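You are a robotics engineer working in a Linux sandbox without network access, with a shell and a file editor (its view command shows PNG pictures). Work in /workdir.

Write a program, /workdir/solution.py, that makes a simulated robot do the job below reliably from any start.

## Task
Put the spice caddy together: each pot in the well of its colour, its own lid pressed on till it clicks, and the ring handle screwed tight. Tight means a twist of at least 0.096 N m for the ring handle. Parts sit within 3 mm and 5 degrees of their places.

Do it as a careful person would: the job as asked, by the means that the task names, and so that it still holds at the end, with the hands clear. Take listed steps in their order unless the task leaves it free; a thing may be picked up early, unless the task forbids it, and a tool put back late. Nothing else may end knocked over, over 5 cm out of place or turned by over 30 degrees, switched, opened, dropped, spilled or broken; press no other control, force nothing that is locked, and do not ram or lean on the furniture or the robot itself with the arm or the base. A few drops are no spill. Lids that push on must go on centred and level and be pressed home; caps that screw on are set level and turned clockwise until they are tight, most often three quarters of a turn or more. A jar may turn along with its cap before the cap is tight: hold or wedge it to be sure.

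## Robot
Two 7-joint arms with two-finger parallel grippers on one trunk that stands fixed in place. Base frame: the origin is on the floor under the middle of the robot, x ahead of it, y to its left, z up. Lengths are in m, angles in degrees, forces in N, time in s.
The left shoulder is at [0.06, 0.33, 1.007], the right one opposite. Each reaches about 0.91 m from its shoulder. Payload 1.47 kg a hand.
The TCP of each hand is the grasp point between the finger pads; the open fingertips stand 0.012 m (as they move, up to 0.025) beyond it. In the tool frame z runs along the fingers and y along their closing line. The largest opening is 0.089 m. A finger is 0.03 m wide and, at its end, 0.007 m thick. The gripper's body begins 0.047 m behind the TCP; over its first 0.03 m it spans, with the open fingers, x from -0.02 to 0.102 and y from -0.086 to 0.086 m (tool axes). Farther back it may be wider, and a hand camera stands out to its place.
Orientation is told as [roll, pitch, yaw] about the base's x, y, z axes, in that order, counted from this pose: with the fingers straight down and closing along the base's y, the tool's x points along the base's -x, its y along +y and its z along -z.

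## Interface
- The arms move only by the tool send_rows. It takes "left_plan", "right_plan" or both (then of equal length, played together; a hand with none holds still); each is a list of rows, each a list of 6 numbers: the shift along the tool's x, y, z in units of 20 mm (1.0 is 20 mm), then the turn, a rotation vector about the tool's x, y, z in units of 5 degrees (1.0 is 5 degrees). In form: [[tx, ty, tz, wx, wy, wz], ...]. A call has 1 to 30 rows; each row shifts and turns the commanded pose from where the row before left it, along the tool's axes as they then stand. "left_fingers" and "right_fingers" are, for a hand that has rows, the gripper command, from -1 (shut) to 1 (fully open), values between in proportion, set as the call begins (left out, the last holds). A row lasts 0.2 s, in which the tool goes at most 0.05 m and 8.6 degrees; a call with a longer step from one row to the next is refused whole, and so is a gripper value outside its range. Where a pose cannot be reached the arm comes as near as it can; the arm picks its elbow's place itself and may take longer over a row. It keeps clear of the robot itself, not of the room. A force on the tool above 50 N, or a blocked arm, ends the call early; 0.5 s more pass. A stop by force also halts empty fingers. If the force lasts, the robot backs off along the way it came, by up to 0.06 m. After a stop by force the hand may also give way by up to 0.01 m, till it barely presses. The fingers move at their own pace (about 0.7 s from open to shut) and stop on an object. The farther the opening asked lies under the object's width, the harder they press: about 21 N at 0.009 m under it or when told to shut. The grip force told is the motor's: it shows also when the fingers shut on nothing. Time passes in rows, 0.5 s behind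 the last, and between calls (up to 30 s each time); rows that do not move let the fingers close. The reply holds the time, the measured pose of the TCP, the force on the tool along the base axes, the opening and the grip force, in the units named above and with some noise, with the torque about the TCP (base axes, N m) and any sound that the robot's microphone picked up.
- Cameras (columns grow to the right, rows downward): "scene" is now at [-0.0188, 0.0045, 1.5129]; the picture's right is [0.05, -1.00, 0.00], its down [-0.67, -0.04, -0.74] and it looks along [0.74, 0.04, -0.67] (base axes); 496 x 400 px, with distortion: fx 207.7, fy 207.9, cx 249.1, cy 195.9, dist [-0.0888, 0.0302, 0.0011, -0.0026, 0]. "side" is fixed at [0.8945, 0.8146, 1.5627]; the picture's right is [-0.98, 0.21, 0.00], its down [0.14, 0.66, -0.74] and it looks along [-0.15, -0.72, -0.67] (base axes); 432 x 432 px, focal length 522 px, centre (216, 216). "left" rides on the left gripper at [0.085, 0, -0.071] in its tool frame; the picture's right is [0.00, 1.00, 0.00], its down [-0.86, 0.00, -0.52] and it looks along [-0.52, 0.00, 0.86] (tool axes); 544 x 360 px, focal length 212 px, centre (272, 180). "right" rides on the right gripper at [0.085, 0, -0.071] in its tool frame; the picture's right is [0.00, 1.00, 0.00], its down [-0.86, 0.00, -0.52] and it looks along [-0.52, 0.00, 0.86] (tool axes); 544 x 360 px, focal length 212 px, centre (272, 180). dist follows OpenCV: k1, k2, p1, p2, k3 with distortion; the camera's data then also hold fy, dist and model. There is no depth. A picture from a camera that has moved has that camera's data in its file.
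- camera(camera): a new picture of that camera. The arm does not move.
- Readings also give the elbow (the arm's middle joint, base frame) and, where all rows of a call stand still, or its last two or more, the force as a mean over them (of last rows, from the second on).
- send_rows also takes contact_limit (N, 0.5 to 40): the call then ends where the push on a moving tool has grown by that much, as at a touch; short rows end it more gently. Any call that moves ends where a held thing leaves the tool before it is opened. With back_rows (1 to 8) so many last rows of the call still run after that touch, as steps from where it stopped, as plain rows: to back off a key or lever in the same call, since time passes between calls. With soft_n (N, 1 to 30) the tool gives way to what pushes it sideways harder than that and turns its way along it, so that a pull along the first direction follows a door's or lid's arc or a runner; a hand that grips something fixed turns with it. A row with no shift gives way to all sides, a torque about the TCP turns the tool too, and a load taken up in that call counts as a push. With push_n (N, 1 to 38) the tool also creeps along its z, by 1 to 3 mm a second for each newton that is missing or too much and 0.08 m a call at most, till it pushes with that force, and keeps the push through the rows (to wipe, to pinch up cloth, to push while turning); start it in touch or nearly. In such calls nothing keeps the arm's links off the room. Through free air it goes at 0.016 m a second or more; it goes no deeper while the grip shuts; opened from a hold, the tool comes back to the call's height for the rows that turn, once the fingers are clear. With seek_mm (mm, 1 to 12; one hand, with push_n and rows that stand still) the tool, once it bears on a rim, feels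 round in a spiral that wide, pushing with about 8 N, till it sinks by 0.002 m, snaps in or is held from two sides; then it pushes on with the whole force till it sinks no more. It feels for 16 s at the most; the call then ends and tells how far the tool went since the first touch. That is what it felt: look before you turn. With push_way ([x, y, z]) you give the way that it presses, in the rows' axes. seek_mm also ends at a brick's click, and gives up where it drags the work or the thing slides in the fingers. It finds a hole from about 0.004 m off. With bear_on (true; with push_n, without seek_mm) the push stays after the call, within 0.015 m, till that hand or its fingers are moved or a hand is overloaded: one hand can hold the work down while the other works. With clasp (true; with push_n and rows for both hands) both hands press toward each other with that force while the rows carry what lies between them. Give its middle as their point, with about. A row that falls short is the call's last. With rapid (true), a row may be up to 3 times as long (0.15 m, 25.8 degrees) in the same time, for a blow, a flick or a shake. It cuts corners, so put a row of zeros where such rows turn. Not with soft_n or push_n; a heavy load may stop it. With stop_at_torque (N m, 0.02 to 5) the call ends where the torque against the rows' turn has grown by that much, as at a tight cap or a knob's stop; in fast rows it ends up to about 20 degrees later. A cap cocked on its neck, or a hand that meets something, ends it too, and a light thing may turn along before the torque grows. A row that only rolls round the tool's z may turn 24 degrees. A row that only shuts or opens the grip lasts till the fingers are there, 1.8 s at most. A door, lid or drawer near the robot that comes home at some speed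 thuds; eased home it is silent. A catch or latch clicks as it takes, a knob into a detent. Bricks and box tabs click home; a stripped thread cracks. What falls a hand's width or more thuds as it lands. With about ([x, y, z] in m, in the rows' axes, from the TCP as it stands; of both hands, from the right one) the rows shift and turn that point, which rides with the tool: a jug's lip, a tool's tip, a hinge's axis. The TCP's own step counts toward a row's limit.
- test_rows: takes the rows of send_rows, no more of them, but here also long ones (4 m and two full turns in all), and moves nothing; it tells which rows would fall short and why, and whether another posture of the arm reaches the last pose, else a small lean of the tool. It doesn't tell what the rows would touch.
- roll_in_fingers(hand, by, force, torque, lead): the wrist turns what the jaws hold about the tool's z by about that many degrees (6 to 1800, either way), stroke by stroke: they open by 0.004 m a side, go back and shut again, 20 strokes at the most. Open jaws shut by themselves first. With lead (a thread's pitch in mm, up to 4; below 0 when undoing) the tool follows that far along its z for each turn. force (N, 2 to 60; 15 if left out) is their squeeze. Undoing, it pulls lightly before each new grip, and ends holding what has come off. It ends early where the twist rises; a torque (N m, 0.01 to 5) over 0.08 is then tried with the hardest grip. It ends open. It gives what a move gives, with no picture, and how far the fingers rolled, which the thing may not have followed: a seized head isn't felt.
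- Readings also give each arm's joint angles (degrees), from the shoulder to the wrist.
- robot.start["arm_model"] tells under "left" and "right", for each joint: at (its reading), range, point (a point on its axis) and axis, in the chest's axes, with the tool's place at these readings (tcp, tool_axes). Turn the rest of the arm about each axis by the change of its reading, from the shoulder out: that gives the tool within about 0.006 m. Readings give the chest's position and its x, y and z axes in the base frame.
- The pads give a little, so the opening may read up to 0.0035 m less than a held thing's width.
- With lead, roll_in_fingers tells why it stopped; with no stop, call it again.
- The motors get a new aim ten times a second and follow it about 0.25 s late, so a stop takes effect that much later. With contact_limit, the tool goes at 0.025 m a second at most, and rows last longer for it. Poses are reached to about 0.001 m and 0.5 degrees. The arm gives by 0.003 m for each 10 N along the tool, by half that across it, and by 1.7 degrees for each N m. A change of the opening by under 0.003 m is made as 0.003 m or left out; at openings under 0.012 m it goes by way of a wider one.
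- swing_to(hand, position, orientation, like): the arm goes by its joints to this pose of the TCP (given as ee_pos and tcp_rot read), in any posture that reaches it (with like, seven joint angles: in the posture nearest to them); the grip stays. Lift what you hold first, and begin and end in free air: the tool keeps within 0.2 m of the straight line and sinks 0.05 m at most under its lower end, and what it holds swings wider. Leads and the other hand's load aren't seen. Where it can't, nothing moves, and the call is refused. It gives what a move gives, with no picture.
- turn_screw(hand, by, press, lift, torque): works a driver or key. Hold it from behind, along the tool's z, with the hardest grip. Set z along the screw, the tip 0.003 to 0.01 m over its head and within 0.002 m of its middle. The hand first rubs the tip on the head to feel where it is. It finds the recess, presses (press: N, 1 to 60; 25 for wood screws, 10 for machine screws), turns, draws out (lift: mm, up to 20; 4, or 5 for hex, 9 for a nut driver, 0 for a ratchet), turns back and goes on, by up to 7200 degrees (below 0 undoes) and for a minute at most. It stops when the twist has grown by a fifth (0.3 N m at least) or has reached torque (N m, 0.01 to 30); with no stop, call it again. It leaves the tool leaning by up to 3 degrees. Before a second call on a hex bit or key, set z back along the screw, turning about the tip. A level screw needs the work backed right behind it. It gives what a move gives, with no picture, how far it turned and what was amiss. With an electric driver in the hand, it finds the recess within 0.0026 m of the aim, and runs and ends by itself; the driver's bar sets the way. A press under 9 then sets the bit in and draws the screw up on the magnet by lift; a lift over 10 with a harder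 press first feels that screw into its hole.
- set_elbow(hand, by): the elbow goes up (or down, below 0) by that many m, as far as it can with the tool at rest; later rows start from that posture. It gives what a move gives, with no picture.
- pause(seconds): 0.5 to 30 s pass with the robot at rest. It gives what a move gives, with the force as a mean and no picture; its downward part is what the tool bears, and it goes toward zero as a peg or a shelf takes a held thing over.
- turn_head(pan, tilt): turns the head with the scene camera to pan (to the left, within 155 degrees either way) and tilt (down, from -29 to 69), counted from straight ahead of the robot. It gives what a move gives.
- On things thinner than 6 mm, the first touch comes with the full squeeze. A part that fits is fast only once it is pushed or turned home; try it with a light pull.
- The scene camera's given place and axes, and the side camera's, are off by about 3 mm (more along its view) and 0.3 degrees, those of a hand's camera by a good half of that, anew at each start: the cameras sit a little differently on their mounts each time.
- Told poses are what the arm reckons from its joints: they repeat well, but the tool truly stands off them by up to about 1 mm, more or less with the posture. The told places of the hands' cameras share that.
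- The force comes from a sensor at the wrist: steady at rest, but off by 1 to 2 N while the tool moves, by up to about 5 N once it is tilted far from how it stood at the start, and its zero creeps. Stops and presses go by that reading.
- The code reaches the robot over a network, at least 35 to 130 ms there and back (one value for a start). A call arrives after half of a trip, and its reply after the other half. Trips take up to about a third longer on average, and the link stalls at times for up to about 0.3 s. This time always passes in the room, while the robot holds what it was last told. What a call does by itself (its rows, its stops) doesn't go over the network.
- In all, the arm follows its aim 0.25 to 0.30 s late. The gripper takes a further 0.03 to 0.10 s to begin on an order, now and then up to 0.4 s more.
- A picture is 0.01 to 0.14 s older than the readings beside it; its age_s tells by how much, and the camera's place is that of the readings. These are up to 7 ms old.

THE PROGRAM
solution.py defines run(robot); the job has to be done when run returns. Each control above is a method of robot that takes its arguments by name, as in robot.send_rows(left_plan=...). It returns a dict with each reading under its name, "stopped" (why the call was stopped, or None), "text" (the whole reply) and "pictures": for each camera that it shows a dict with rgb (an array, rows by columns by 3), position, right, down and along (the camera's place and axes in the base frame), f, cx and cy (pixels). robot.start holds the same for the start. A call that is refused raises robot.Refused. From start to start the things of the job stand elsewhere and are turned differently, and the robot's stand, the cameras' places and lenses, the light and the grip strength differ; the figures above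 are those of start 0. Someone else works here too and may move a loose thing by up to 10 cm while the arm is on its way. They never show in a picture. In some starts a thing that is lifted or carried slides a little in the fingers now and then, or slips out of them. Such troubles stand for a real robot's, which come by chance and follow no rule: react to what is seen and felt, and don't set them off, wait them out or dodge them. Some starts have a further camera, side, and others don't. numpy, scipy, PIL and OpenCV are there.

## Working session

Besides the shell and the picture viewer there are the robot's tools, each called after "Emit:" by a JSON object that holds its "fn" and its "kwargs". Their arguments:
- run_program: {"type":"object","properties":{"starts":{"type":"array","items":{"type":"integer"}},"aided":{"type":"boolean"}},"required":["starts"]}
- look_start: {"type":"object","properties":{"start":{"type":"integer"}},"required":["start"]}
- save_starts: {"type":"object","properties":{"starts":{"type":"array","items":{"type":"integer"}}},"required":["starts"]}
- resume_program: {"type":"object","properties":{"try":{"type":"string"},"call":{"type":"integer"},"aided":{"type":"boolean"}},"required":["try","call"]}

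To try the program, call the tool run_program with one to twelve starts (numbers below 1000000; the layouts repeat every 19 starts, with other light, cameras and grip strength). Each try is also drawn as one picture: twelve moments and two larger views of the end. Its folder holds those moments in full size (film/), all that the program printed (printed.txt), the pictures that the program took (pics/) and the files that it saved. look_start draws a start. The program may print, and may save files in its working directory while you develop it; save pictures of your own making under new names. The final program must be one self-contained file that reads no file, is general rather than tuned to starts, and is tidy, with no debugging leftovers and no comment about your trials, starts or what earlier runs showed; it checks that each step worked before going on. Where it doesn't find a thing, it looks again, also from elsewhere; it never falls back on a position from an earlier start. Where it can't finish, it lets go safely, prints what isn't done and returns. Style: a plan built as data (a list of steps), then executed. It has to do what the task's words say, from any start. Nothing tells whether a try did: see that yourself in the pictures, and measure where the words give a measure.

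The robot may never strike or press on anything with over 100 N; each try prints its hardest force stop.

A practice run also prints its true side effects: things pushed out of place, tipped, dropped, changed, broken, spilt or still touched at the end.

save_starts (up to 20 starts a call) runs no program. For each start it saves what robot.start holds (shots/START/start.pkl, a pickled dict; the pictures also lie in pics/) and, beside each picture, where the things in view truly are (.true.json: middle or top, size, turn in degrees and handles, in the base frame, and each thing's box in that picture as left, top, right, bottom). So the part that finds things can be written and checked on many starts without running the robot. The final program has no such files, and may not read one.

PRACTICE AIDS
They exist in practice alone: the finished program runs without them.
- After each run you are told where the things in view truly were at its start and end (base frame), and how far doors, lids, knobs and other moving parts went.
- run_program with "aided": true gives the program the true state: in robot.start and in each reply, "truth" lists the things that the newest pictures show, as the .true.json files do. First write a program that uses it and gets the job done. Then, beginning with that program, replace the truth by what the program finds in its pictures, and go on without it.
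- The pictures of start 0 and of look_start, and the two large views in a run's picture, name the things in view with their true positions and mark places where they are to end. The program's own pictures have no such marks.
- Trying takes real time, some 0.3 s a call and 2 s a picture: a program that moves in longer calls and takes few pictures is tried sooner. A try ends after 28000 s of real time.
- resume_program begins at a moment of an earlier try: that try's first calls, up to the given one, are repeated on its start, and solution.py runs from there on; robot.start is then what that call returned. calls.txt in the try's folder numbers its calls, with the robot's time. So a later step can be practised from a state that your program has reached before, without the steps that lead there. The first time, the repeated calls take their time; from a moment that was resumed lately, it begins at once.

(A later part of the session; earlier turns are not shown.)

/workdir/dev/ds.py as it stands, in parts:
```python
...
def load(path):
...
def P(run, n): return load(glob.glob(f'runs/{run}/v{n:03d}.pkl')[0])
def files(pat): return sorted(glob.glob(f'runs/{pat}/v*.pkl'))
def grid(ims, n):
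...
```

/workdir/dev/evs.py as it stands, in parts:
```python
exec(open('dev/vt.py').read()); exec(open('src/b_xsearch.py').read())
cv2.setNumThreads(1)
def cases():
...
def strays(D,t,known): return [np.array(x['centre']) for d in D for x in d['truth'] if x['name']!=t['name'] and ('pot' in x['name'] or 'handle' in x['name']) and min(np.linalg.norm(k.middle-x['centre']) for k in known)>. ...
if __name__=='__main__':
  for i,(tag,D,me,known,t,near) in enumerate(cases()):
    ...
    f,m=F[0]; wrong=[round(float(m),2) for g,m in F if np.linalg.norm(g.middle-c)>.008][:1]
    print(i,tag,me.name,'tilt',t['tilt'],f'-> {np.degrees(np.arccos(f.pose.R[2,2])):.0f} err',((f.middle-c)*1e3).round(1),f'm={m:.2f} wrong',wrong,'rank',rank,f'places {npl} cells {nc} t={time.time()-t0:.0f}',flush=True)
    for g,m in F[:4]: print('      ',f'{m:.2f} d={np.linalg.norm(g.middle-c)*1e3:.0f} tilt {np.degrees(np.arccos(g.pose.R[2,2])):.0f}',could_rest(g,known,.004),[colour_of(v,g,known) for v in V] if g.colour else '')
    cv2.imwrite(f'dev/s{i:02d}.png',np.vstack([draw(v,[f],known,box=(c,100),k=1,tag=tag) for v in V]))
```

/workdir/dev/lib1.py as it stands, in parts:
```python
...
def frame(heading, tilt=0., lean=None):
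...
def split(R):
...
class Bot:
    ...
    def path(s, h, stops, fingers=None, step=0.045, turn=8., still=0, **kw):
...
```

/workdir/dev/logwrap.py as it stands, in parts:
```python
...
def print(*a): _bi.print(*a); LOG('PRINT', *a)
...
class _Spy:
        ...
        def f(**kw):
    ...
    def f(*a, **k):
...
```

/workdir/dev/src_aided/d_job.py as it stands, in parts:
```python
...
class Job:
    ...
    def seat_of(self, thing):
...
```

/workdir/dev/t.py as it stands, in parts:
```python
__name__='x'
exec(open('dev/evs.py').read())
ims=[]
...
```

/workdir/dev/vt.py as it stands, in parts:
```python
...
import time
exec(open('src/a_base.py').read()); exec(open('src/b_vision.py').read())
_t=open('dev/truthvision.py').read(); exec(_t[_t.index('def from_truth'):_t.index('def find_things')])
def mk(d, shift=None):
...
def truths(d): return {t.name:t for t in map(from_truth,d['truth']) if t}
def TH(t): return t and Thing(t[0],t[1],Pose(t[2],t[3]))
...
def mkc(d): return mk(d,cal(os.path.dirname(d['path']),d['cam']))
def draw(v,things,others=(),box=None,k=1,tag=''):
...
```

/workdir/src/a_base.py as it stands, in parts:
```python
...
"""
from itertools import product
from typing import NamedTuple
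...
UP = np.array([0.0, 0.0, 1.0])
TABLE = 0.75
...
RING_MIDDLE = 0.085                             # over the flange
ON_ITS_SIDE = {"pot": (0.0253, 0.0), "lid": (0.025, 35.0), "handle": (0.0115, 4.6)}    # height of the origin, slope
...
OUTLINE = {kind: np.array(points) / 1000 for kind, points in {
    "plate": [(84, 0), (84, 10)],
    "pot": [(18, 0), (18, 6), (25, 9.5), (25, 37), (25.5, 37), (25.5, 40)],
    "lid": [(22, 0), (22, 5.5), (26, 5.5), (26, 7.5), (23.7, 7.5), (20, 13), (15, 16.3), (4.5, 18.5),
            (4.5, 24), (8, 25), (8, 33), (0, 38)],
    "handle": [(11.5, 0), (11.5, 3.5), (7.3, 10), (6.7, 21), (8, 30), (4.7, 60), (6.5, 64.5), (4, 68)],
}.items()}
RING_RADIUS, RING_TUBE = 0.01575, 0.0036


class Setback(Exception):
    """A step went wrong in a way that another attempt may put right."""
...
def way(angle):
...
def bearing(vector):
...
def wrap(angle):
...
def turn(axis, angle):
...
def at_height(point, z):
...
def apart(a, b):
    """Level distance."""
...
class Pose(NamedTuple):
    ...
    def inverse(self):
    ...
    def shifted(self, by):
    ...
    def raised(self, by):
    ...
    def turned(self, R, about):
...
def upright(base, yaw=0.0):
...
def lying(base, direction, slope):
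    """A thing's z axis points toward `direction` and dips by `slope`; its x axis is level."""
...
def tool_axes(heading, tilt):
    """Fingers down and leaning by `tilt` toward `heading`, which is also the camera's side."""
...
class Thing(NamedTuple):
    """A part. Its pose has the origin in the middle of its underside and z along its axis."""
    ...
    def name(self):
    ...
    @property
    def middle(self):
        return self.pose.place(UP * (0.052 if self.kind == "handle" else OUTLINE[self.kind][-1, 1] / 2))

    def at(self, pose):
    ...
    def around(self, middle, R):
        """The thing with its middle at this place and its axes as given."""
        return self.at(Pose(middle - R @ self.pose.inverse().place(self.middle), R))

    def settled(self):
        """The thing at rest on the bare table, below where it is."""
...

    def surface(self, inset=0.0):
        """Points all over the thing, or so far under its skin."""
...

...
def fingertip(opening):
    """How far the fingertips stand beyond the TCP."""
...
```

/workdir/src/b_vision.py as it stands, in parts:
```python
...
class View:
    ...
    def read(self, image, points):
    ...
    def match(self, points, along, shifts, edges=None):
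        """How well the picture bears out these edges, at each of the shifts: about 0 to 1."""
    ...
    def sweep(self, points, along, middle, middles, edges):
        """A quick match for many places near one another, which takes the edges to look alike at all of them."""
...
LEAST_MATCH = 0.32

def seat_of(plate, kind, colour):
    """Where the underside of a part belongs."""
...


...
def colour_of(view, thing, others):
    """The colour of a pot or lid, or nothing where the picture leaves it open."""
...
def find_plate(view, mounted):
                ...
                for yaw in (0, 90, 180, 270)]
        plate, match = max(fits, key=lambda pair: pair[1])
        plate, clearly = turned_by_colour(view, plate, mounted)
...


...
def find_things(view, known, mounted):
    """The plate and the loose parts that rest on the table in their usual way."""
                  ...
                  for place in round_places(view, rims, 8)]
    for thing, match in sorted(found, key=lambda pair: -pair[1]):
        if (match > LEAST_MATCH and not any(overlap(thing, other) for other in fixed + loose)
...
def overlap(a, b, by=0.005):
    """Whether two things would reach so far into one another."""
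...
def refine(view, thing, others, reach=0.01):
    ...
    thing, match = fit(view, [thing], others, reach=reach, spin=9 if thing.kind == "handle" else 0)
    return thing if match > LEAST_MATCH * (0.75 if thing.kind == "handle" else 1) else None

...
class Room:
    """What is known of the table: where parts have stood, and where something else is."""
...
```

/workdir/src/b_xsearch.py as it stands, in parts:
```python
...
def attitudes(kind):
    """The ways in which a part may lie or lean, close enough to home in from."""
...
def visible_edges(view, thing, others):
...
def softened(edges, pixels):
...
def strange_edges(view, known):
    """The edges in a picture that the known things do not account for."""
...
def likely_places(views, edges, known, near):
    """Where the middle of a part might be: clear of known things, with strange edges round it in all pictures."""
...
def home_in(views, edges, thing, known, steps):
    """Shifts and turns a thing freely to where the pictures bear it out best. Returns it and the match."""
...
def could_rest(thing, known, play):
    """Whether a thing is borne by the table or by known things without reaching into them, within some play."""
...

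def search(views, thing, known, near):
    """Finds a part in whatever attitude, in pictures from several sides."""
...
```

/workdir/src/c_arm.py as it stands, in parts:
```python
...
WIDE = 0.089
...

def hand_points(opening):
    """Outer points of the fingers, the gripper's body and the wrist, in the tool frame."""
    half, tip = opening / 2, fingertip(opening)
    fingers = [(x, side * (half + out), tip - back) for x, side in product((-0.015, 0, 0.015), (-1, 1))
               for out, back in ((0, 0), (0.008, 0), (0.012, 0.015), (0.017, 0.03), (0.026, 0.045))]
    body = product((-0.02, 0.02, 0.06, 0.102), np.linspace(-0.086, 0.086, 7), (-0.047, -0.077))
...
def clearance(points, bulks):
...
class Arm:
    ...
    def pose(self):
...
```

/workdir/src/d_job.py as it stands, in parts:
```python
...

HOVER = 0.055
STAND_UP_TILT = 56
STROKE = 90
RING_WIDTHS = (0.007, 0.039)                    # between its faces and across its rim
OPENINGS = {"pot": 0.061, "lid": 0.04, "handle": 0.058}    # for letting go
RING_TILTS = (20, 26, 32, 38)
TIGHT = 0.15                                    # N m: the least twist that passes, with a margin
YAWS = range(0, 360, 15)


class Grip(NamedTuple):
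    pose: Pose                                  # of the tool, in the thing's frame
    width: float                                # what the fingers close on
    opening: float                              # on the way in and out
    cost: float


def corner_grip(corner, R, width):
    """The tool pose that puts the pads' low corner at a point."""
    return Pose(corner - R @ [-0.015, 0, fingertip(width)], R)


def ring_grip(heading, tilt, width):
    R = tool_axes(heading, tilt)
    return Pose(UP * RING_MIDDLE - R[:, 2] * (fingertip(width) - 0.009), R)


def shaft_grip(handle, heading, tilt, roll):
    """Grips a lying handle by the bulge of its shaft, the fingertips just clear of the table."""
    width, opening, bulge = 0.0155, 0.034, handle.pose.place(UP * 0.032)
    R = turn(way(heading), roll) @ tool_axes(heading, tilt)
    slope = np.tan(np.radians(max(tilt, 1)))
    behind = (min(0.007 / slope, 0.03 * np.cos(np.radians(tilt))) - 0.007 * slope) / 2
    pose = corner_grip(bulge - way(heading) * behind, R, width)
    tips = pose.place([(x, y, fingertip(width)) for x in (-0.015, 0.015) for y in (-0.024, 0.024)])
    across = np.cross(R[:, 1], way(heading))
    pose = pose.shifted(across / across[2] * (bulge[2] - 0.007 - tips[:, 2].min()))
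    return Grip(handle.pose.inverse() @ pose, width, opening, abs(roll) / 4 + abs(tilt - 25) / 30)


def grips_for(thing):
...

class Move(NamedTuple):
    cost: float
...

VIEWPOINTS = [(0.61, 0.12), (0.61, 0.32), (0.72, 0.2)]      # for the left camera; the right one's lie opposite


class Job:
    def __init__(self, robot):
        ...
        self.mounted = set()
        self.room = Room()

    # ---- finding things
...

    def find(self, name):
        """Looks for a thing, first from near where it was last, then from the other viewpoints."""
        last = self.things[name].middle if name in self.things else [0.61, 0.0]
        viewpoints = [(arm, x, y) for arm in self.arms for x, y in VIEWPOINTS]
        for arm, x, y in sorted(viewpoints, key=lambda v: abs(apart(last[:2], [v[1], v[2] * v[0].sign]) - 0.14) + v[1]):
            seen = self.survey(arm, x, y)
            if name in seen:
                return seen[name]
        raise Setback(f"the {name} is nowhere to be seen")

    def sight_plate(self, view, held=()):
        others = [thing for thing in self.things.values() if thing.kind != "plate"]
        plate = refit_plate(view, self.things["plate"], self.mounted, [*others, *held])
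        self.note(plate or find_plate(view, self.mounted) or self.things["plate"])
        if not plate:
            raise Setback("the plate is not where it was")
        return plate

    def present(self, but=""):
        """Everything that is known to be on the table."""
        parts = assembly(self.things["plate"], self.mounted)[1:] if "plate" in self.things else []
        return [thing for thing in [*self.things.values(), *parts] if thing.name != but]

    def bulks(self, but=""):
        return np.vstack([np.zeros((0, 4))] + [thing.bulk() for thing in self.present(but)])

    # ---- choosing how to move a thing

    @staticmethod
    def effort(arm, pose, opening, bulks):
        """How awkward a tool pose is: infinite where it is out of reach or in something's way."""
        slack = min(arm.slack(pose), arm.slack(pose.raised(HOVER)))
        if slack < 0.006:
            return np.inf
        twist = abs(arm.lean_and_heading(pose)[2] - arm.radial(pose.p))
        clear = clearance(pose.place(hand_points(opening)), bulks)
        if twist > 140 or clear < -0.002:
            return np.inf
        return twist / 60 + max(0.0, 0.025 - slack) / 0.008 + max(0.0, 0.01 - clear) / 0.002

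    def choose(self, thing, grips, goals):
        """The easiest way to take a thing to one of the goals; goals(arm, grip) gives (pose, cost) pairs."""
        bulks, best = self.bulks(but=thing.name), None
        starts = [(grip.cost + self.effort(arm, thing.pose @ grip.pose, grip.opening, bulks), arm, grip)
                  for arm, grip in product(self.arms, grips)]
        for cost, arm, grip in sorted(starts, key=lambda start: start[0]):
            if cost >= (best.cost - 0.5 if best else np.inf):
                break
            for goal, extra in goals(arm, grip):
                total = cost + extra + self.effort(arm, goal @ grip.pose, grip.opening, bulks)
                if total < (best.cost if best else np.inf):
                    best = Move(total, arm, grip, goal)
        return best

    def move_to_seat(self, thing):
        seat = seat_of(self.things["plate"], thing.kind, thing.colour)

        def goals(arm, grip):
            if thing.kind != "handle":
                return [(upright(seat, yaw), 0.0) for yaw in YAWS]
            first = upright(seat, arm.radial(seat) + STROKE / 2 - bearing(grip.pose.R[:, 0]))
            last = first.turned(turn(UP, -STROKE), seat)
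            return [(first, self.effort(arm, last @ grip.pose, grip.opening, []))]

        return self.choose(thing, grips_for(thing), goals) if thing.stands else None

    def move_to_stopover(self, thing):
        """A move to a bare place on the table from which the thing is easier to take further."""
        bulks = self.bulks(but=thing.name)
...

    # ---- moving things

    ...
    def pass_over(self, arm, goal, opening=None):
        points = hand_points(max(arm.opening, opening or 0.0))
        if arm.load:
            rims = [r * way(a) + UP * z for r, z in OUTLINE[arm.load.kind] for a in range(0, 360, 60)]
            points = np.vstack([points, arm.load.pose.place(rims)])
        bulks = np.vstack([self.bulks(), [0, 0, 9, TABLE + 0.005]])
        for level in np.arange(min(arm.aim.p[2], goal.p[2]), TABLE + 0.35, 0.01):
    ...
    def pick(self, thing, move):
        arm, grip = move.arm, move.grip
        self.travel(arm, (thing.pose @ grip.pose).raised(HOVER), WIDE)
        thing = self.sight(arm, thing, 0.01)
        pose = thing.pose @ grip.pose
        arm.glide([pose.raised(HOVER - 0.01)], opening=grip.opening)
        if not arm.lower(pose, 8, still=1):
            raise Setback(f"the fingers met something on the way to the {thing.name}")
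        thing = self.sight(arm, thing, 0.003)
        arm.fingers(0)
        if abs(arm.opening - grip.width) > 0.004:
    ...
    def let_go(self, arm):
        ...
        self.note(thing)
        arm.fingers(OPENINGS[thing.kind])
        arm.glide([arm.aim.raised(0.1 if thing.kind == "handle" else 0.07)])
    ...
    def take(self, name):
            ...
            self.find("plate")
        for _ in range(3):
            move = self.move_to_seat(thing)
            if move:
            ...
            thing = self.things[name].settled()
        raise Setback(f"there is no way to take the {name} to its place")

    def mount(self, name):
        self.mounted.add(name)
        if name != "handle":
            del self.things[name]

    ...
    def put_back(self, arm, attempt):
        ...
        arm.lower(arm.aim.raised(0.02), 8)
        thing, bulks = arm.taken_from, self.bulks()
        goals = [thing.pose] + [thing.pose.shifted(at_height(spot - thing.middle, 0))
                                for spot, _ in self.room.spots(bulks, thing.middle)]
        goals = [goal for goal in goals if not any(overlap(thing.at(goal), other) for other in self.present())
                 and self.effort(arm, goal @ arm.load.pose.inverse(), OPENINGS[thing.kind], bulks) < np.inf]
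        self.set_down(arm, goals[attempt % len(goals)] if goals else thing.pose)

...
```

```bash
cd /workdir && python3 - <<'E'
s=open('dev/evs.py').read()
a=s.index("    for g,m in F[:4]"); b=s.index("    cv2.imwrite(f'dev/s{i")
s=s[:a]+'''    def full(g):
        L=[visible_edges(v,g,known) for v in V]
        return sum(v.match(p,a,np.zeros((1,3)))[0]*len(p) for v,(p,a) in zip(V,L))/(sum(len(p) for p,_ in L)+40)
    def show(tag,g,m): print('      ',tag,f'{m:.2f} full {full(g):.2f} d={np.linalg.norm(g.middle-c)*1e3:.0f} tilt {np.degrees(np.arccos(g.pose.R[2,2])):.0f}',could_rest(g,known,.005),[colour_of(v,g,known) for v in V] if g.colour else '',flush=True)
    show('best',*F[0])
    far=[g for s_,g in G if np.linalg.norm(g.middle-c)>(.06 if me.kind=='handle' else .03)][:12]
    E=[strange_edges(v,known) for v in V]; S=[softened(e,1.0) for e in E]
    W=sorted([home_in(V,S,g,known,(.002,.002)) for g in far],key=lambda f:-f[1])[:3]
    for g,m in [home_in(V,E,g,known,(.001,.001,.0005)) for g,_ in W]: show('far ',g,m)
'''+s[b:]
open('dev/evs.py','w').write(s)
E
export OMP_NUM_THREADS=1 OPENBLAS_NUM_THREADS=1; nohup python3 dev/evs.py 'i%2==0' > dev/o0 2>&1 &
cd /workdir; export OMP_NUM_THREADS=1 OPENBLAS_NUM_THREADS=1; nohup python3 dev/evs.py 'i%2==1' > dev/o1 2>&1 &
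sleep 1; cd /workdir; cat > dev/e11.py <<'E'
exec(open('dev/vt.py').read())
cv2.setNumThreads(1)
ims=[]
for n in (6,171,173,179):
    try: d=P('017_start12',n)
    except Exception as e: print(n,e); continue
    v=mkc(d); K={TH(x).name:TH(x) for x in d['things']}
    r=find_things(v,K,d['mounted']); T=truths(d)
    print(n,list(r), 'handle' in r and ((r['handle'].middle-T['handle'].middle)*1e3).round(), [t for t in d['truth'] if 'handle' in t['name']])
    ims.append(draw(v,[r[k] for k in r if k=='handle'],box=(T['handle'].middle,120),k=1.5))
cv2.imwrite('dev/m.png',grid(ims,4))
E
python3 dev/e11.py
```

```text
6 ['plate', 'white pot', 'green pot', 'red pot', 'blue pot', 'green lid', 'red lid', 'blue lid', 'white lid'] False [{'name': 'ring handle', 'centre': [0.656, -0.194, 0.762], 'size': [0.039, 0.023, 0.104], 'yaw': 154.0, 'tilt': 89, 'foot_top_z': [0.75, 0.775]}]
171 ['plate'] False [{'name': 'ring handle', 'centre': [0.656, -0.194, 0.762], 'size': [0.039, 0.023, 0.104], 'yaw': 153.0, 'tilt': 89, 'foot_top_z': [0.75, 0.775]}]
173 ['plate'] False [{'name': 'ring handle', 'centre': [0.656, -0.194, 0.762], 'size': [0.039, 0.023, 0.104], 'yaw': 153.0, 'tilt': 89, 'foot_top_z': [0.75, 0.775]}]
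179 ['plate'] False [{'name': 'ring handle', 'centre': [0.656, -0.194, 0.762], 'size': [0.039, 0.023, 0.104], 'yaw': 153.0, 'tilt': 89, 'foot_top_z': [0.75, 0.775]}]
```

View /workdir/dev/m.png

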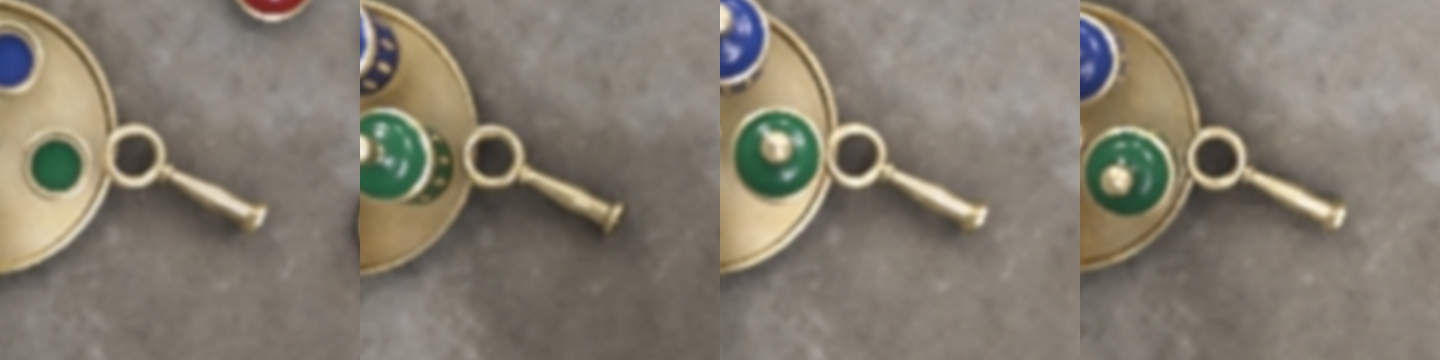

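```bash
cd /workdir && python3 - <<'E'
import json,glob,numpy as np,collections
R=collections.defaultdict(list)
for s in sorted(glob.glob('shots/*')):
    T={}
    for f in glob.glob(s+'/**/*.true.json',recursive=True):
        j=json.load(open(f)); j=j if isinstance(j,list) else j.get('things',j)
        for t in j: T[t['name']]=t
    for n,t in T.items():
        k='part' if ('pot' in n or 'handle' in n) else n
        R[k].append([*(t.get('centre') or t.get('top')),*t['size']])
for k,v in R.items():
    v=np.array(v); print(k,len(v),'x',v[:,0].min(),v[:,0].max(),'y',v[:,1].min(),v[:,1].max(),'|y|min',abs(v[:,1]).min(),'z',v[:,2].min(),v[:,2].max(),'size',v[:,3:].max(0))
    if k not in('part','caddy plate') and len(v)<40: print('    ',v[:,:2].round(2).tolist())
E
cat dev/o0 dev/o1
```

```text
caddy plate 39 x 0.666 0.756 y -0.072 0.168 |y|min 0.016 z 0.758 0.758 size [0.168 0.168 0.017]
part 351 x 0.533 0.823 y -0.356 0.413 |y|min 0.014 z 0.757 0.77 size [0.052 0.052 0.104]
plain brass plate 6 x 0.75 0.75 y -0.51 -0.36 |y|min 0.36 z 0.76 0.76 size [0.21  0.2   0.021]
     [[0.75, -0.51], [0.75, -0.41], [0.75, -0.51], [0.75, -0.41], [0.75, -0.36], [0.75, -0.41]]
water jug 6 x 0.65 0.65 y 0.6 0.75 |y|min 0.6 z 0.855 0.855 size [0.175 0.119 0.21 ]
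     [[0.65, 0.7], [0.65, 0.7], [0.65, 0.6], [0.65, 0.75], [0.65, 0.7], [0.65, 0.7]]
0 018/11/47 white pot tilt 22 -> 22 err [-0.5 -0.  -1.5] m=0.45 wrong [0.26] rank 1 places 6317 cells 25 t=42
       best 0.45 full 0.54 d=2 tilt 22 True ['white', 'white', '']
       far  0.17 full 0.16 d=26 tilt 66 False ['white', '', 'white']
       far  0.11 full 0.14 d=178 tilt 38 False ['', '', 'blue']
       far  0.09 full 0.10 d=169 tilt 54 False ['blue', '', 'blue']
2 018/13/31 blue pot tilt 13 -> 12 err [-0.7  0.6 -0.5] m=0.51 wrong [0.34] rank 0 places 7263 cells 41 t=40
       best 0.51 full 0.54 d=1 tilt 12 True ['blue', 'blue', '']
1 018/11/81 green pot tilt 26 -> 26 err [-0.5  1.2 -1. ] m=0.49 wrong [0.32] rank 0 places 7880 cells 41 t=47
       best 0.49 full 0.52 d=2 tilt 26 True ['', '', 'green']
       far  0.22 full 0.17 d=126 tilt 93 False ['red', 'red', 'red']
       far  0.22 full 0.17 d=126 tilt 93 False ['red', 'red', 'red']
       far  0.15 full 0.15 d=126 tilt 83 False ['red', 'red', '']
3 018/13/55 white pot tilt 0 -> 0 err [-0.4  1.5  0. ] m=0.48 wrong [0.27] rank 0 places 7929 cells 38 t=40
       best 0.48 full 0.54 d=2 tilt 0 True ['', 'white', '']
       far  0.14 full 0.18 d=193 tilt 134 False ['', '', 'blue']
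       far  0.14 full 0.20 d=195 tilt 137 False ['', '', 'blue']
       far  0.15 full 0.13 d=219 tilt 131 False ['', 'red', '']
```

```bash
cd /workdir && cp -r src dev/src_017 && python3 - <<'E'
def sub(s, old, new):
    assert s.count(old) == 1, (s.count(old), old)
    return s.replace(old, new)
def between(s, a, b, new):
    i = s.index(a); j = s.index(b, i)
    return s[:i] + new + s[j:]

s = open('src/d_job.py').read()
s = between(s, 'HOVER = 0.055', 'class Move(', '''HOVER = 0.055
STROKE = 90
RING_WIDTHS = (0.007, 0.039)                    # between its faces and across its rim
OPENINGS = {"pot": 0.061, "lid": 0.04, "handle": 0.058}    # for letting go
RING_TILTS = (20, 26, 32, 38)
TIGHT = 0.15                                    # N m: the least twist that passes, with a margin
YAWS = range(0, 360, 15)
LEANS = {"pot": (0, -17, 17), "lid": (0, -17, 17, -34, 34), "handle": (0,)}    # from which a part comes to stand

# Where a fallen part can be pinched: height on its axis, depth between the pads, width, headings, greatest tilt.
PINCHES = {"pot": [(0.027, 0.010, 0.05, YAWS, 170)],
           "lid": [(0.031, 0.005, 0.016, YAWS, 34), (0.0065, 0.008, 0.052, YAWS, 170)],
           "handle": [(RING_MIDDLE, 0.009, RING_WIDTHS[0], (0, 180), 119)]}


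class Grip(NamedTuple):
    pose: Pose                                  # of the tool, in the thing's frame
    width: float                                # what the fingers close on
    opening: float                              # on the way in and out
    cost: float


def corner_grip(corner, R, width):
    """The tool pose that puts the pads' low corner at a point."""
    return Pose(corner - R @ [-0.015, 0, fingertip(width)], R)


def pinch(height, depth, width, heading, tilt):
    """The tool pose whose pads reach so deep past a point of a thing's axis."""
    R = tool_axes(heading, tilt)
    return Pose(UP * height - R[:, 2] * (fingertip(width) - depth), R)


def ring_grip(heading, tilt, width):
    return pinch(RING_MIDDLE, 0.009, width, heading, tilt)


def shaft_grip(handle, heading, tilt, roll):
    """Grips a lying handle by the bulge of its shaft, the fingertips just clear of the table."""
    width, opening, bulge = 0.0155, 0.034, handle.pose.place(UP * 0.032)
    R = turn(handle.pose.R[:, 2], roll) @ tool_axes(heading, tilt)
    slope = np.tan(np.radians(max(tilt, 1)))
    behind = (min(0.007 / slope, 0.03 * np.cos(np.radians(tilt))) - 0.007 * slope) / 2
    pose = corner_grip(bulge - way(heading) * behind, R, width)
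    tips = pose.place([(x, y, fingertip(width)) for x in (-0.015, 0.015) for y in (-0.024, 0.024)])
    across = np.cross(R[:, 1], way(heading))
    pose = pose.shifted(across / across[2] * (bulge[2] - 0.007 - tips[:, 2].min()))
    return Grip(handle.pose.inverse() @ pose, width, opening, abs(roll) / 3 + abs(tilt - 25) / 30)


def standing_grips(kind):
    """The grips for a part that stands on the table."""
    if kind == "handle":
        return [Grip(ring_grip(heading, tilt, RING_WIDTHS[0]), RING_WIDTHS[0], 0.036, (tilt - 20) / 6)
                for heading, tilt in product((0, 180), RING_TILTS)]
    width, opening, behind, height = {"pot": (0.05, 0.064, 0.003, 0.015), "lid": (0.016, 0.04, 0.007, 0.0195)}[kind]
    return [Grip(corner_grip(UP * height - way(heading) * behind, tool_axes(heading, tilt), width), width, opening,
                 (tilt - 31) / 6) for heading, tilt in product(YAWS, (31, 38, 45))]


def grips_for(thing):
    if thing.stands and thing.rests:
        return standing_grips(thing.kind)
    grips = []
    for height, depth, width, headings, most in PINCHES[thing.kind]:
        for heading, tilt in product(headings, range(-most, most + 1, 17)):
            pose = pinch(height, depth, width, heading, tilt)
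            _, rise, down = thing.pose.R[2] @ pose.R
            if abs(rise) < 0.6 and down < -0.5:
                grips.append(Grip(pose, width, width + 0.016, 4 * abs(rise) + 2 * (1 + down)))
    if thing.kind == "handle":
        shaft = [shaft_grip(thing, bearing(thing.pose.R[:, 2]) + end, tilt, roll)
                 for end, tilt, roll in product((0, 180), (0, 12, 25, 35, 45, 56), range(-15, 16, 5))]
        grips = [grip for grip in shaft if abs(grip.pose.R[2, 2]) < 0.8] + ([] if thing.rests else grips)
    return grips


def releases(thing, grip, leans):
    """The poses, with their leans, in which this grip can put a thing on the table over the origin.

    The thing leans about the fingers' closing line, toward +x.
    """
    tilt = np.degrees(np.arctan2(grip.pose.R[2, 0], -grip.pose.R[2, 2]))
    turns = [(turn(grip.pose.R[:, 1], lean), lean) for lean in leans if -40 < wrap(tilt + lean) < 58]
    return [(thing.around(UP, turn(UP, -bearing(R[:, 2])) @ R).grounded().pose, lean) for R, lean in turns]


''')

s = between(s, '    def find(self, name):', '    def sight_plate', '''    def find(self, name):
        """Looks for a thing from high above, first near where it was; then closely, unless it is plain to see."""
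        last = self.things[name].middle if name in self.things else [0.61, 0.0]
        viewpoints = [(arm, x, y) for arm in self.arms for x, y in VIEWPOINTS]
        for arm, x, y in sorted(viewpoints, key=lambda v: abs(apart(last[:2], [v[1], v[2] * v[0].sign]) - 0.14) + v[1]):
            thing = self.survey(arm, x, y).get(name)
            if thing:
                tries = sum(apart(middle, thing.middle) < 0.012 for middle, _ in self.tried)
                if name == "plate" or self.lies_free(thing) and tries != 2:
                    return thing
                break
        if name == "plate" or "plate" not in self.things:
            raise Setback("the plate is nowhere to be seen")
        return self.search_for(name)

    def search_for(self, name):
        """Looks closely for a part that lies in an odd way, from three sides, at one place after another."""
        colour, _, kind = name.rpartition(" ")
        finds = []
        for place in [self.things.get(name, self.things["plate"]).middle, *SEARCH_PLACES]:
            arm, (x, y) = self.arms[int(place[1] < 0)], np.clip(place[:2], (0.6, -0.24), (0.76, 0.24))
            views = [self.look_from(arm, x + dx, y + dy, 0.26) for dx, dy in ((-0.12, 0), (-0.02, 0.13), (-0.02, -0.13))]
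            finds += search(views, Thing(kind, colour, None), self.present(but=name), place)
            if any(match > LEAST_MATCH for _, match in finds):
                break
        if not finds:
            raise Setback(f"the {name} is nowhere to be seen")
        thing = max(finds, key=lambda find: find[1])[0]
        self.note(thing.settled() if thing.rests_within(0.005, 12) and self.lies_free(thing) else thing)
        return self.things[name]

    def lies_free(self, thing):
        return clearance(thing.surface(), self.bulks(but=thing.name)) > 0.003

''')

s = between(s, '    @staticmethod\n    def effort', '    # ---- moving things', '''    @staticmethod
    def effort(arm, pose, opening, bulks):
        """How awkward a tool pose is: infinite where it is out of reach or in something's way."""
        slack = min(arm.slack(pose), arm.slack(pose.raised(HOVER)))
        if slack < 0.006:
            return np.inf
        points, twist = pose.place(hand_points(opening)), abs(arm.lean_and_heading(pose)[2] - arm.radial(pose.p))
        clear = clearance(points, bulks)
        if twist > 140 or clear < -0.002 or points[:, 2].min() < TABLE + 0.001:
            return np.inf
        return twist / 60 + max(0.0, 0.025 - slack) / 0.008 + max(0.0, 0.01 - clear) / 0.002

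    def starts(self, thing, grips, bulks):
        """The ways to take hold of a thing, easiest first, as (cost, arm, grip). What has been tried comes later."""
        starts = []
        for arm, grip in product(self.arms, grips):
            pose = thing.pose @ grip.pose
            again = sum(apart(pose.p, tried.p) < 0.02 and np.trace(pose.R.T @ tried.R) > 2.8 for _, tried in self.tried)
            starts.append((grip.cost + again + self.effort(arm, pose, grip.opening, bulks), arm, grip))
        return sorted(starts, key=lambda start: start[0])

    def choose(self, thing, goals):
        """The easiest way to take a thing to one of the goals; goals(arm, grip) gives (pose, cost) pairs."""
        bulks, best = self.bulks(but=thing.name), None
        for cost, arm, grip in self.starts(thing, grips_for(thing), bulks):
            if cost >= (best.cost - 0.5 if best else np.inf):
                break
            for goal, extra in goals(arm, grip):
                if cost + extra < (best.cost if best else np.inf):
                    total = cost + extra + self.effort(arm, goal @ grip.pose, grip.opening, bulks)
                    if total < (best.cost if best else np.inf):
                        best = Move(total, arm, grip, goal)
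        return best

    def move_to_seat(self, thing):
        seat = seat_of(self.things["plate"], thing.kind, thing.colour)

        def goals(arm, grip):
            if thing.kind != "handle":
                return [(upright(seat, yaw), 0.0) for yaw in YAWS]
            first = upright(seat, arm.radial(seat) + STROKE / 2 - bearing(grip.pose.R[:, 0]))
            last = first.turned(turn(UP, -STROKE), seat)
            return [(first, self.effort(arm, last @ grip.pose, grip.opening, []))]

        return self.choose(thing, goals) if thing.stands and thing.rests else None

    def move_to_stopover(self, thing):
        """A move that stands a thing on a bare spot or, failing that, lays it so that it can be stood up next."""
        bulks = self.bulks(but=thing.name)
        spots, slope = self.room.spots(bulks, thing.middle), ON_ITS_SIDE[thing.kind][1]
        laid = thing.around(UP, lying(UP, 0, slope).R).grounded()
        righting = [grip for grip in grips_for(laid.settled()) if releases(thing, grip, LEANS[thing.kind]) and grip.cost < 2]

        @cache
        def from_standing(index, yaw):
            move = self.move_to_seat(thing.at(upright(spots[index][0], yaw)))
            return move.cost if move else np.inf

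        def from_lying(index, yaw):
            there = thing.at(upright(at_height(spots[index][0], 0), yaw) @ laid.pose)
            return self.starts(there, righting, bulks)[0][0] if self.lies_free(there) else np.inf

        for leans, onward in ((LEANS[thing.kind], lambda index, yaw: from_standing(index, yaw * (thing.kind == "handle"))),
                              ((90 + slope, -90 - slope), from_lying)):
            places = [(upright(at_height(spot, 0), yaw), cost + onward(index, yaw))
                      for (index, (spot, cost)), yaw in product(enumerate(spots), YAWS)]
            move = self.choose(thing, lambda arm, grip: [
                (place @ pose, cost + abs(lean) / 17) for pose, lean in releases(thing, grip, leans)
                for place, cost in places if cost < np.inf])
            if move:
                return move
        return None

''')

s = between(s, '        if arm.load:\n            rims', '        bulks = np.vstack([self.bulks(), [0, 0', '''        if arm.load:
            points = np.vstack([points, arm.load.surface()])
''')
s = between(s, '        arm, grip = move.arm, move.grip\n        self.travel', '        if not arm.lower(pose, 8, still=1)', '''        arm, grip = move.arm, move.grip
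        pose = thing.pose @ grip.pose
        out = UP - pose.R[2, 1] * pose.R[:, 1]
        self.tried.append((thing.middle, pose))
        self.travel(arm, pose.shifted(out * HOVER), WIDE)
        thing = self.sight(arm, thing, 0.01)
        pose = thing.pose @ grip.pose
        arm.glide([pose.shifted(out * (HOVER - 0.01))], opening=grip.opening)
''')
s = sub(s, "arm.fingers(OPENINGS[thing.kind])", "arm.fingers(max(OPENINGS[thing.kind], arm.opening + 0.012))")
s = between(s, '        for _ in range(3):\n            move = self.move_to_seat', '        raise Setback(f"there is no way', '''        for _ in range(5):
            move = self.move_to_seat(thing)
            if move:
                self.pick(thing, move)
                return move
            move = self.move_to_stopover(thing)
            if not move:
                break
            self.pick(thing, move)
            self.set_down(move.arm, move.goal)
            thing = self.things[name].settled() if thing.at(move.goal).rests_within(0.002, 3) else self.find(name)
''')
s = sub(s, "        self.mounted.add(name)\n", "        self.mounted.add(name)\n        self.tried.clear()\n")
s = sub(s, "        self.room = Room()\n", "        self.tried = []                         # where the part in work was reached for: its middle and the tool's pose\n        self.room = Room()\n")
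s = sub(s, "# for the left camera; the right one's lie opposite\n", "# for the left camera; the right one's lie opposite\nSEARCH_PLACES = np.array([(0.7, 0.0, TABLE), (0.7, 0.3, TABLE), (0.7, -0.3, TABLE)])\n")
s = sub(s, "thing, bulks = arm.taken_from, self.bulks()", "thing, bulks = arm.taken_from.grounded(), self.bulks()")
s = sub(s, "self.set_down(arm, goals[attempt % len(goals)] if goals else thing.pose)", "self.set_down(arm, goals[attempt % len(goals)] if goals else arm.taken_from.pose)")
s = sub(s, "if not any(overlap(thing.at(goal), other) for other in self.present())\n", "if self.lies_free(thing.at(goal))\n")
open('src/d_job.py', 'w').write(s)

s = open('src/a_base.py').read()
s = sub(s, "from itertools import product", "from functools import cache\nfrom itertools import product")
s = sub(s, '''    def surface(self''', '''    def rests_within(self, distance, angle):
        """Whether the thing is about as it would be at rest on the bare table."""
        rest = self.settled()
        axes = [2, 1] if self.kind == "handle" and not self.stands else [2]
        cosines = abs(np.diag(rest.pose.R.T @ self.pose.R))[axes]
        return abs(rest.middle[2] - self.middle[2]) < distance and cosines.min() > np.cos(np.radians(angle))

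    @property
    def rests(self):
        return self.rests_within(1e-4, 0.1)

    def grounded(self):
        """The thing lowered till it touches the table."""
        return self.at(self.pose.raised(TABLE - self.surface()[:, 2].min()))

    def surface(self''')
open('src/a_base.py', 'w').write(s)

s = open('src/c_arm.py').read()
s = sub(s, '''def hand_points(opening):
    """Outer points of the fingers, the gripper's body and the wrist, in the tool frame."""
    half, tip = opening / 2, fingertip(opening)
''', '''@cache
def hand_points(opening):
    """Outer points of the fingers as they close, the gripper's body and the wrist, in the tool frame."""
    half, tip = opening / 2, fingertip(opening - 0.015)
''')
open('src/c_arm.py', 'w').write(s)
E
cat dev/o0 dev/o1 | cut -c1-150
```

```text
0 018/11/47 white pot tilt 22 -> 22 err [-0.5 -0.  -1.5] m=0.45 wrong [0.26] rank 1 places 6317 cells 25 t=42
       best 0.45 full 0.54 d=2 tilt 22 True ['white', 'white', '']
       far  0.17 full 0.16 d=26 tilt 66 False ['white', '', 'white']
       far  0.11 full 0.14 d=178 tilt 38 False ['', '', 'blue']
       far  0.09 full 0.10 d=169 tilt 54 False ['blue', '', 'blue']
2 018/13/31 blue pot tilt 13 -> 12 err [-0.7  0.6 -0.5] m=0.51 wrong [0.34] rank 0 places 7263 cells 41 t=40
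       best 0.51 full 0.54 d=1 tilt 12 True ['blue', 'blue', '']
4 018/13/84 green pot tilt 14 -> 14 err [-0.6  0.8  0. ] m=0.53 wrong [0.35] rank 0 places 7837 cells 39 t=41
       best 0.53 full 0.55 d=1 tilt 14 True ['green', 'green', 'green']
       far  0.15 full 0.16 d=64 tilt 49 True ['', '', '']
       far  0.16 full 0.21 d=178 tilt 163 False ['', 'blue', '']
       far  0.15 full 0.18 d=167 tilt 137 False ['', '', 'blue']
1 018/11/81 green pot tilt 26 -> 26 err [-0.5  1.2 -1. ] m=0.49 wrong [0.32] rank 0 places 7880 cells 41 t=47
       best 0.49 full 0.52 d=2 tilt 26 True ['', '', 'green']
       far  0.22 full 0.17 d=126 tilt 93 False ['red', 'red', 'red']
       far  0.22 full 0.17 d=126 tilt 93 False ['red', 'red', 'red']
       far  0.15 full 0.15 d=126 tilt 83 False ['red', 'red', '']
3 018/13/55 white pot tilt 0 -> 0 err [-0.4  1.5  0. ] m=0.48 wrong [0.27] rank 0 places 7929 cells 38 t=40
       best 0.48 full 0.54 d=2 tilt 0 True ['', 'white', '']
       far  0.14 full 0.18 d=193 tilt 134 False ['', '', 'blue']
       far  0.14 full 0.20 d=195 tilt 137 False ['', '', 'blue']
       far  0.15 full 0.13 d=219 tilt 131 False ['', 'red', '']
5 018/14/27 blue pot tilt 0 -> 1 err [-0.6 -0.1  0. ] m=0.48 wrong [0.28] rank 0 places 6019 cells 42 t=36
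       best 0.48 full 0.51 d=1 tilt 1 True ['', '', 'blue']
       far  0.12 full 0.18 d=209 tilt 173 False ['red', '', 'red']
```

```bash
cd /workdir && cp src/b_xsearch.py dev/xsearch_dbg.py && sed -i "s#src/b_xsearch.py#dev/xsearch_dbg.py#" dev/evs.py && python3 - <<'E'
def sub(s, old, new):
    assert s.count(old) == 1, (s.count(old), old)
    return s.replace(old, new)
s = open('src/a_base.py').read()
s = sub(s, '''    def middle(self):
        return self.pose.place(UP * (0.052 if self.kind == "handle" else OUTLINE[self.kind][-1, 1] / 2))
''', '''    def middle(self):
        return self.pose.place(UP * HEIGHT[self.kind] / 2)
''')
s = sub(s, "middle - R @ self.pose.inverse().place(self.middle), R", "middle - R[:, 2] * HEIGHT[self.kind] / 2, R")
s = sub(s, "RING_RADIUS, RING_TUBE = 0.01575, 0.0036\n", '''RING_RADIUS, RING_TUBE = 0.01575, 0.0036
HEIGHT = {"plate": 0.010, "pot": 0.040, "lid": 0.038, "handle": 0.104}
''')
open('src/a_base.py', 'w').write(s)
s = open('src/b_xsearch.py').read()
s = s[:s.index('def search(')] + '''def guesses_at(places, views, edges, thing):
    """For each attitude and each patch of the places, the thing where it matches best; the best of them first."""
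    patches, guesses = np.unique(places // 0.07, axis=0, return_inverse=True)[1].ravel(), []
    for patch, R in product(np.unique(patches), attitudes(thing.kind)):
        middles = places[patches == patch]
        probe = thing.around(middles.mean(axis=0), R)
        scores = sum(view.sweep(*visible_edges(view, probe, []), probe.middle, middles, image)
                     for view, image in zip(views, edges))
        guesses.append((thing.around(middles[scores.argmax()], R), scores.max()))
    return best_first(guesses)


def search(views, thing, known, near):
    """Looks for a part in whatever attitude, in pictures from several sides. Returns a list of (thing, match)."""
    def right_colour(fitted):
        colours = [colour_of(view, fitted, known) for view in views if thing.colour]
        return colours.count(thing.colour) * 2 >= len(colours) - colours.count("")

    edges = [strange_edges(view, known) for view in views]
    rough, soft = ([softened(image, pixels) for image in edges] for pixels in (2.0, 1.0))
    leads = []
    for guess, _ in guesses_at(likely_places(views, edges, known, near), views, rough, thing)[:600]:
        rivals = sum(np.linalg.norm(lead.middle - guess.middle) < 0.012 for lead in leads)
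        if len(leads) < 40 and rivals < 5 and could_rest(guess, known, 0.007):
            leads.append(guess)
    fits = best_first(home_in(views, soft, lead, known, (0.002, 0.002)) for lead in leads)
    fits = [home_in(views, edges, fitted, known, (0.001, 0.001, 0.0005)) for fitted, _ in fits[:10]]
    return [(fitted, match) for fitted, match in fits
            if match > 0.6 * LEAST_MATCH and could_rest(fitted, known, 0.006) and right_colour(fitted)]


'''
open('src/b_xsearch.py', 'w').write(s)
s = open('src/b_vision.py').read()
s = sub(s, "def seat_of(plate", '''def best_first(finds):
    return sorted(finds, key=lambda find: -find[1])


def seat_of(plate''')
s = sub(s, "in sorted(found, key=lambda pair: -pair[1]):", "in best_first(found):")
s = sub(s, "plate, match = max(fits, key=lambda pair: pair[1])", "plate, match = best_first(fits)[0]")
s = sub(s, '''(0.75 if thing.kind == "handle" else 1) else None''', '''(0.75 if thing.kind == "handle" or not thing.stands else 1) else None''')
open('src/b_vision.py', 'w').write(s)
s = open('src/d_job.py').read()
s = sub(s, "max(finds, key=lambda find: find[1])[0]", "best_first(finds)[0][0]")
open('src/d_job.py', 'w').write(s)
E
cat > dev/mk <<'E'
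cd /workdir; cat src/a_base.py src/b_vision.py src/b_xsearch.py src/c_arm.py src/d_job.py > solution.py
for f in "$@"; do cat dev/$f.py >> solution.py; done; python3 -m py_compile solution.py
E
cat > dev/plan.py <<'E'
# offline test of the rescue planner on the recorded drop cases and on synthetic attitudes
exec(open('dev/evs.py').read().split("_lp=")[0].replace('dev/xsearch_dbg.py','src/b_xsearch.py')); exec(open('src/c_arm.py').read()); exec(open('src/d_job.py').read())
class R_: start=pickle.load(open('shots/0/start.pkl','rb'))
def job_for(run,D):
    job=Job(R_); job.things={TH(x).name:TH(x) for x in D[0]['things']}; job.mounted=set(D[0]['mounted'])
    for f in files(run)[:2]:
        d=load(f); v=mk(d,d['shift']); job.room.note(v,list(truths(d).values()))
    return job
def att(P): 
    return f"tilt {np.degrees(np.arctan2(P.R[2,0],-P.R[2,2])):.0f} roll {np.degrees(np.arcsin(P.R[2,1])):.0f} head {bearing(P.R[:,0]):.0f}"
def chain(job,thing):
    for k in range(5):
        t0=time.time(); job.things[thing.name]=thing; m=job.move_to_seat(thing)
        if m: print('     seat',m.arm.side,f'{m.cost:.1f}'); return k
        m=job.move_to_stopover(thing)
        if not m: print('     NO WAY',f't={time.time()-t0:.0f}'); return None
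        print('     stop',m.arm.side,f'{m.cost:.1f} w={m.grip.width}',att(thing.pose@m.grip.pose),'->',att(m.goal@m.grip.pose),f'lean {np.degrees(np.arccos(m.goal.R[2,2].clip(-1,1))):.0f} at',m.goal.p[:2].round(2),f't={time.time()-t0:.0f}',flush=True)
        thing=thing.at(m.goal).settled()
if __name__=='__main__':
  rng=np.random.default_rng(int(sys.argv[2]) if len(sys.argv)>2 else 0)
  for i,(tag,D,me,known,t,near) in enumerate(cases()):
    if not eval(sys.argv[1]): continue
    job=job_for(D[0]['path'].split('/')[1],D)
    if len(sys.argv)>2:
        job.things.pop(me.name); S=job.room.spots(job.bulks(),me.middle+rng.normal(0,.1,3)); yaw=rng.uniform(0,360)
        thing=me.around(S[rng.integers(len(S))][0]+rng.normal(0,.015,3),lying(UP,yaw,0).R).settled(); print(i,tag,me.name,'side',thing.middle.round(2),round(yaw))
    else:
        p=f'dev/cache_{i}.pkl'
        if not os.path.exists(p): pickle.dump([(tuple(g.pose),m) for g,m in best_first(search([mk(d,d['shift']) for d in D],me,known,near))[:1]],open(p,'wb'))
        F=pickle.load(open(p,'rb'))
        if not F: print(i,'not found'); continue
        thing=me.at(Pose(*F[0][0])); job.things[me.name]=thing
        if thing.rests_within(.005,12) and job.lies_free(thing): thing=thing.settled()
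        print(i,tag,me.name,t['tilt'],f'm={F[0][1]:.2f} err {np.linalg.norm(thing.middle-t["centre"])*1e3:.0f} z={thing.middle[2]:.3f}','rests' if thing.rests else '')
    chain(job,thing)
E
export OMP_NUM_THREADS=1 OPENBLAS_NUM_THREADS=1; timeout 500 python3 dev/plan.py 'i in (0,1,12,14,15,22)' 1
```

```text
0 018/11/47 white pot side [0.63 0.17 0.78] 342
     stop left 4.3 w=0.05 tilt -22 roll 0 head -18 -> tilt 51 roll 0 head -15 lean 17 at [0.62 0.18] t=2
     seat left 1.5
1 018/11/81 green pot side [0.64 0.27 0.78] 194
     stop left 12.6 w=0.05 tilt -12 roll 15 head 11 -> tilt -12 roll 0 head -0 lean 90 at [0.67 0.3 ] t=7
     stop left 3.1 w=0.05 tilt 56 roll -0 head -0 -> tilt -34 roll 0 head 60 lean 0 at [0.65 0.3 ] t=2
     seat left 0.8
12 019/13/149 red lid side [ 0.6  -0.18  0.76] 73
     stop right 3.7 w=0.052 tilt -40 roll 0 head 73 -> tilt 51 roll 0 head 15 lean 34 at [ 0.61 -0.18] t=1
     seat right 0.1
14 019/13/224 handle side [ 0.67 -0.15  0.76] 195
     stop right 4.2 w=0.0155 tilt 56 roll -0 head 15 -> tilt -39 roll 0 head -60 lean 0 at [ 0.65 -0.15] t=4
     seat right 1.7
15 019/14/116 white lid side [0.69 0.37 0.76] 221
     stop left 5.0 w=0.052 tilt 57 roll -0 head 41 -> tilt -34 roll 0 head 60 lean 34 at [0.66 0.38] t=2
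     seat left 0.2
22 019/15/145 green lid side [ 0.73 -0.29  0.76] 213
     stop right 5.0 w=0.052 tilt 57 roll -0 head 33 -> tilt -34 roll 0 head -45 lean 34 at [ 0.63 -0.31] t=2
     seat right 0.2
```

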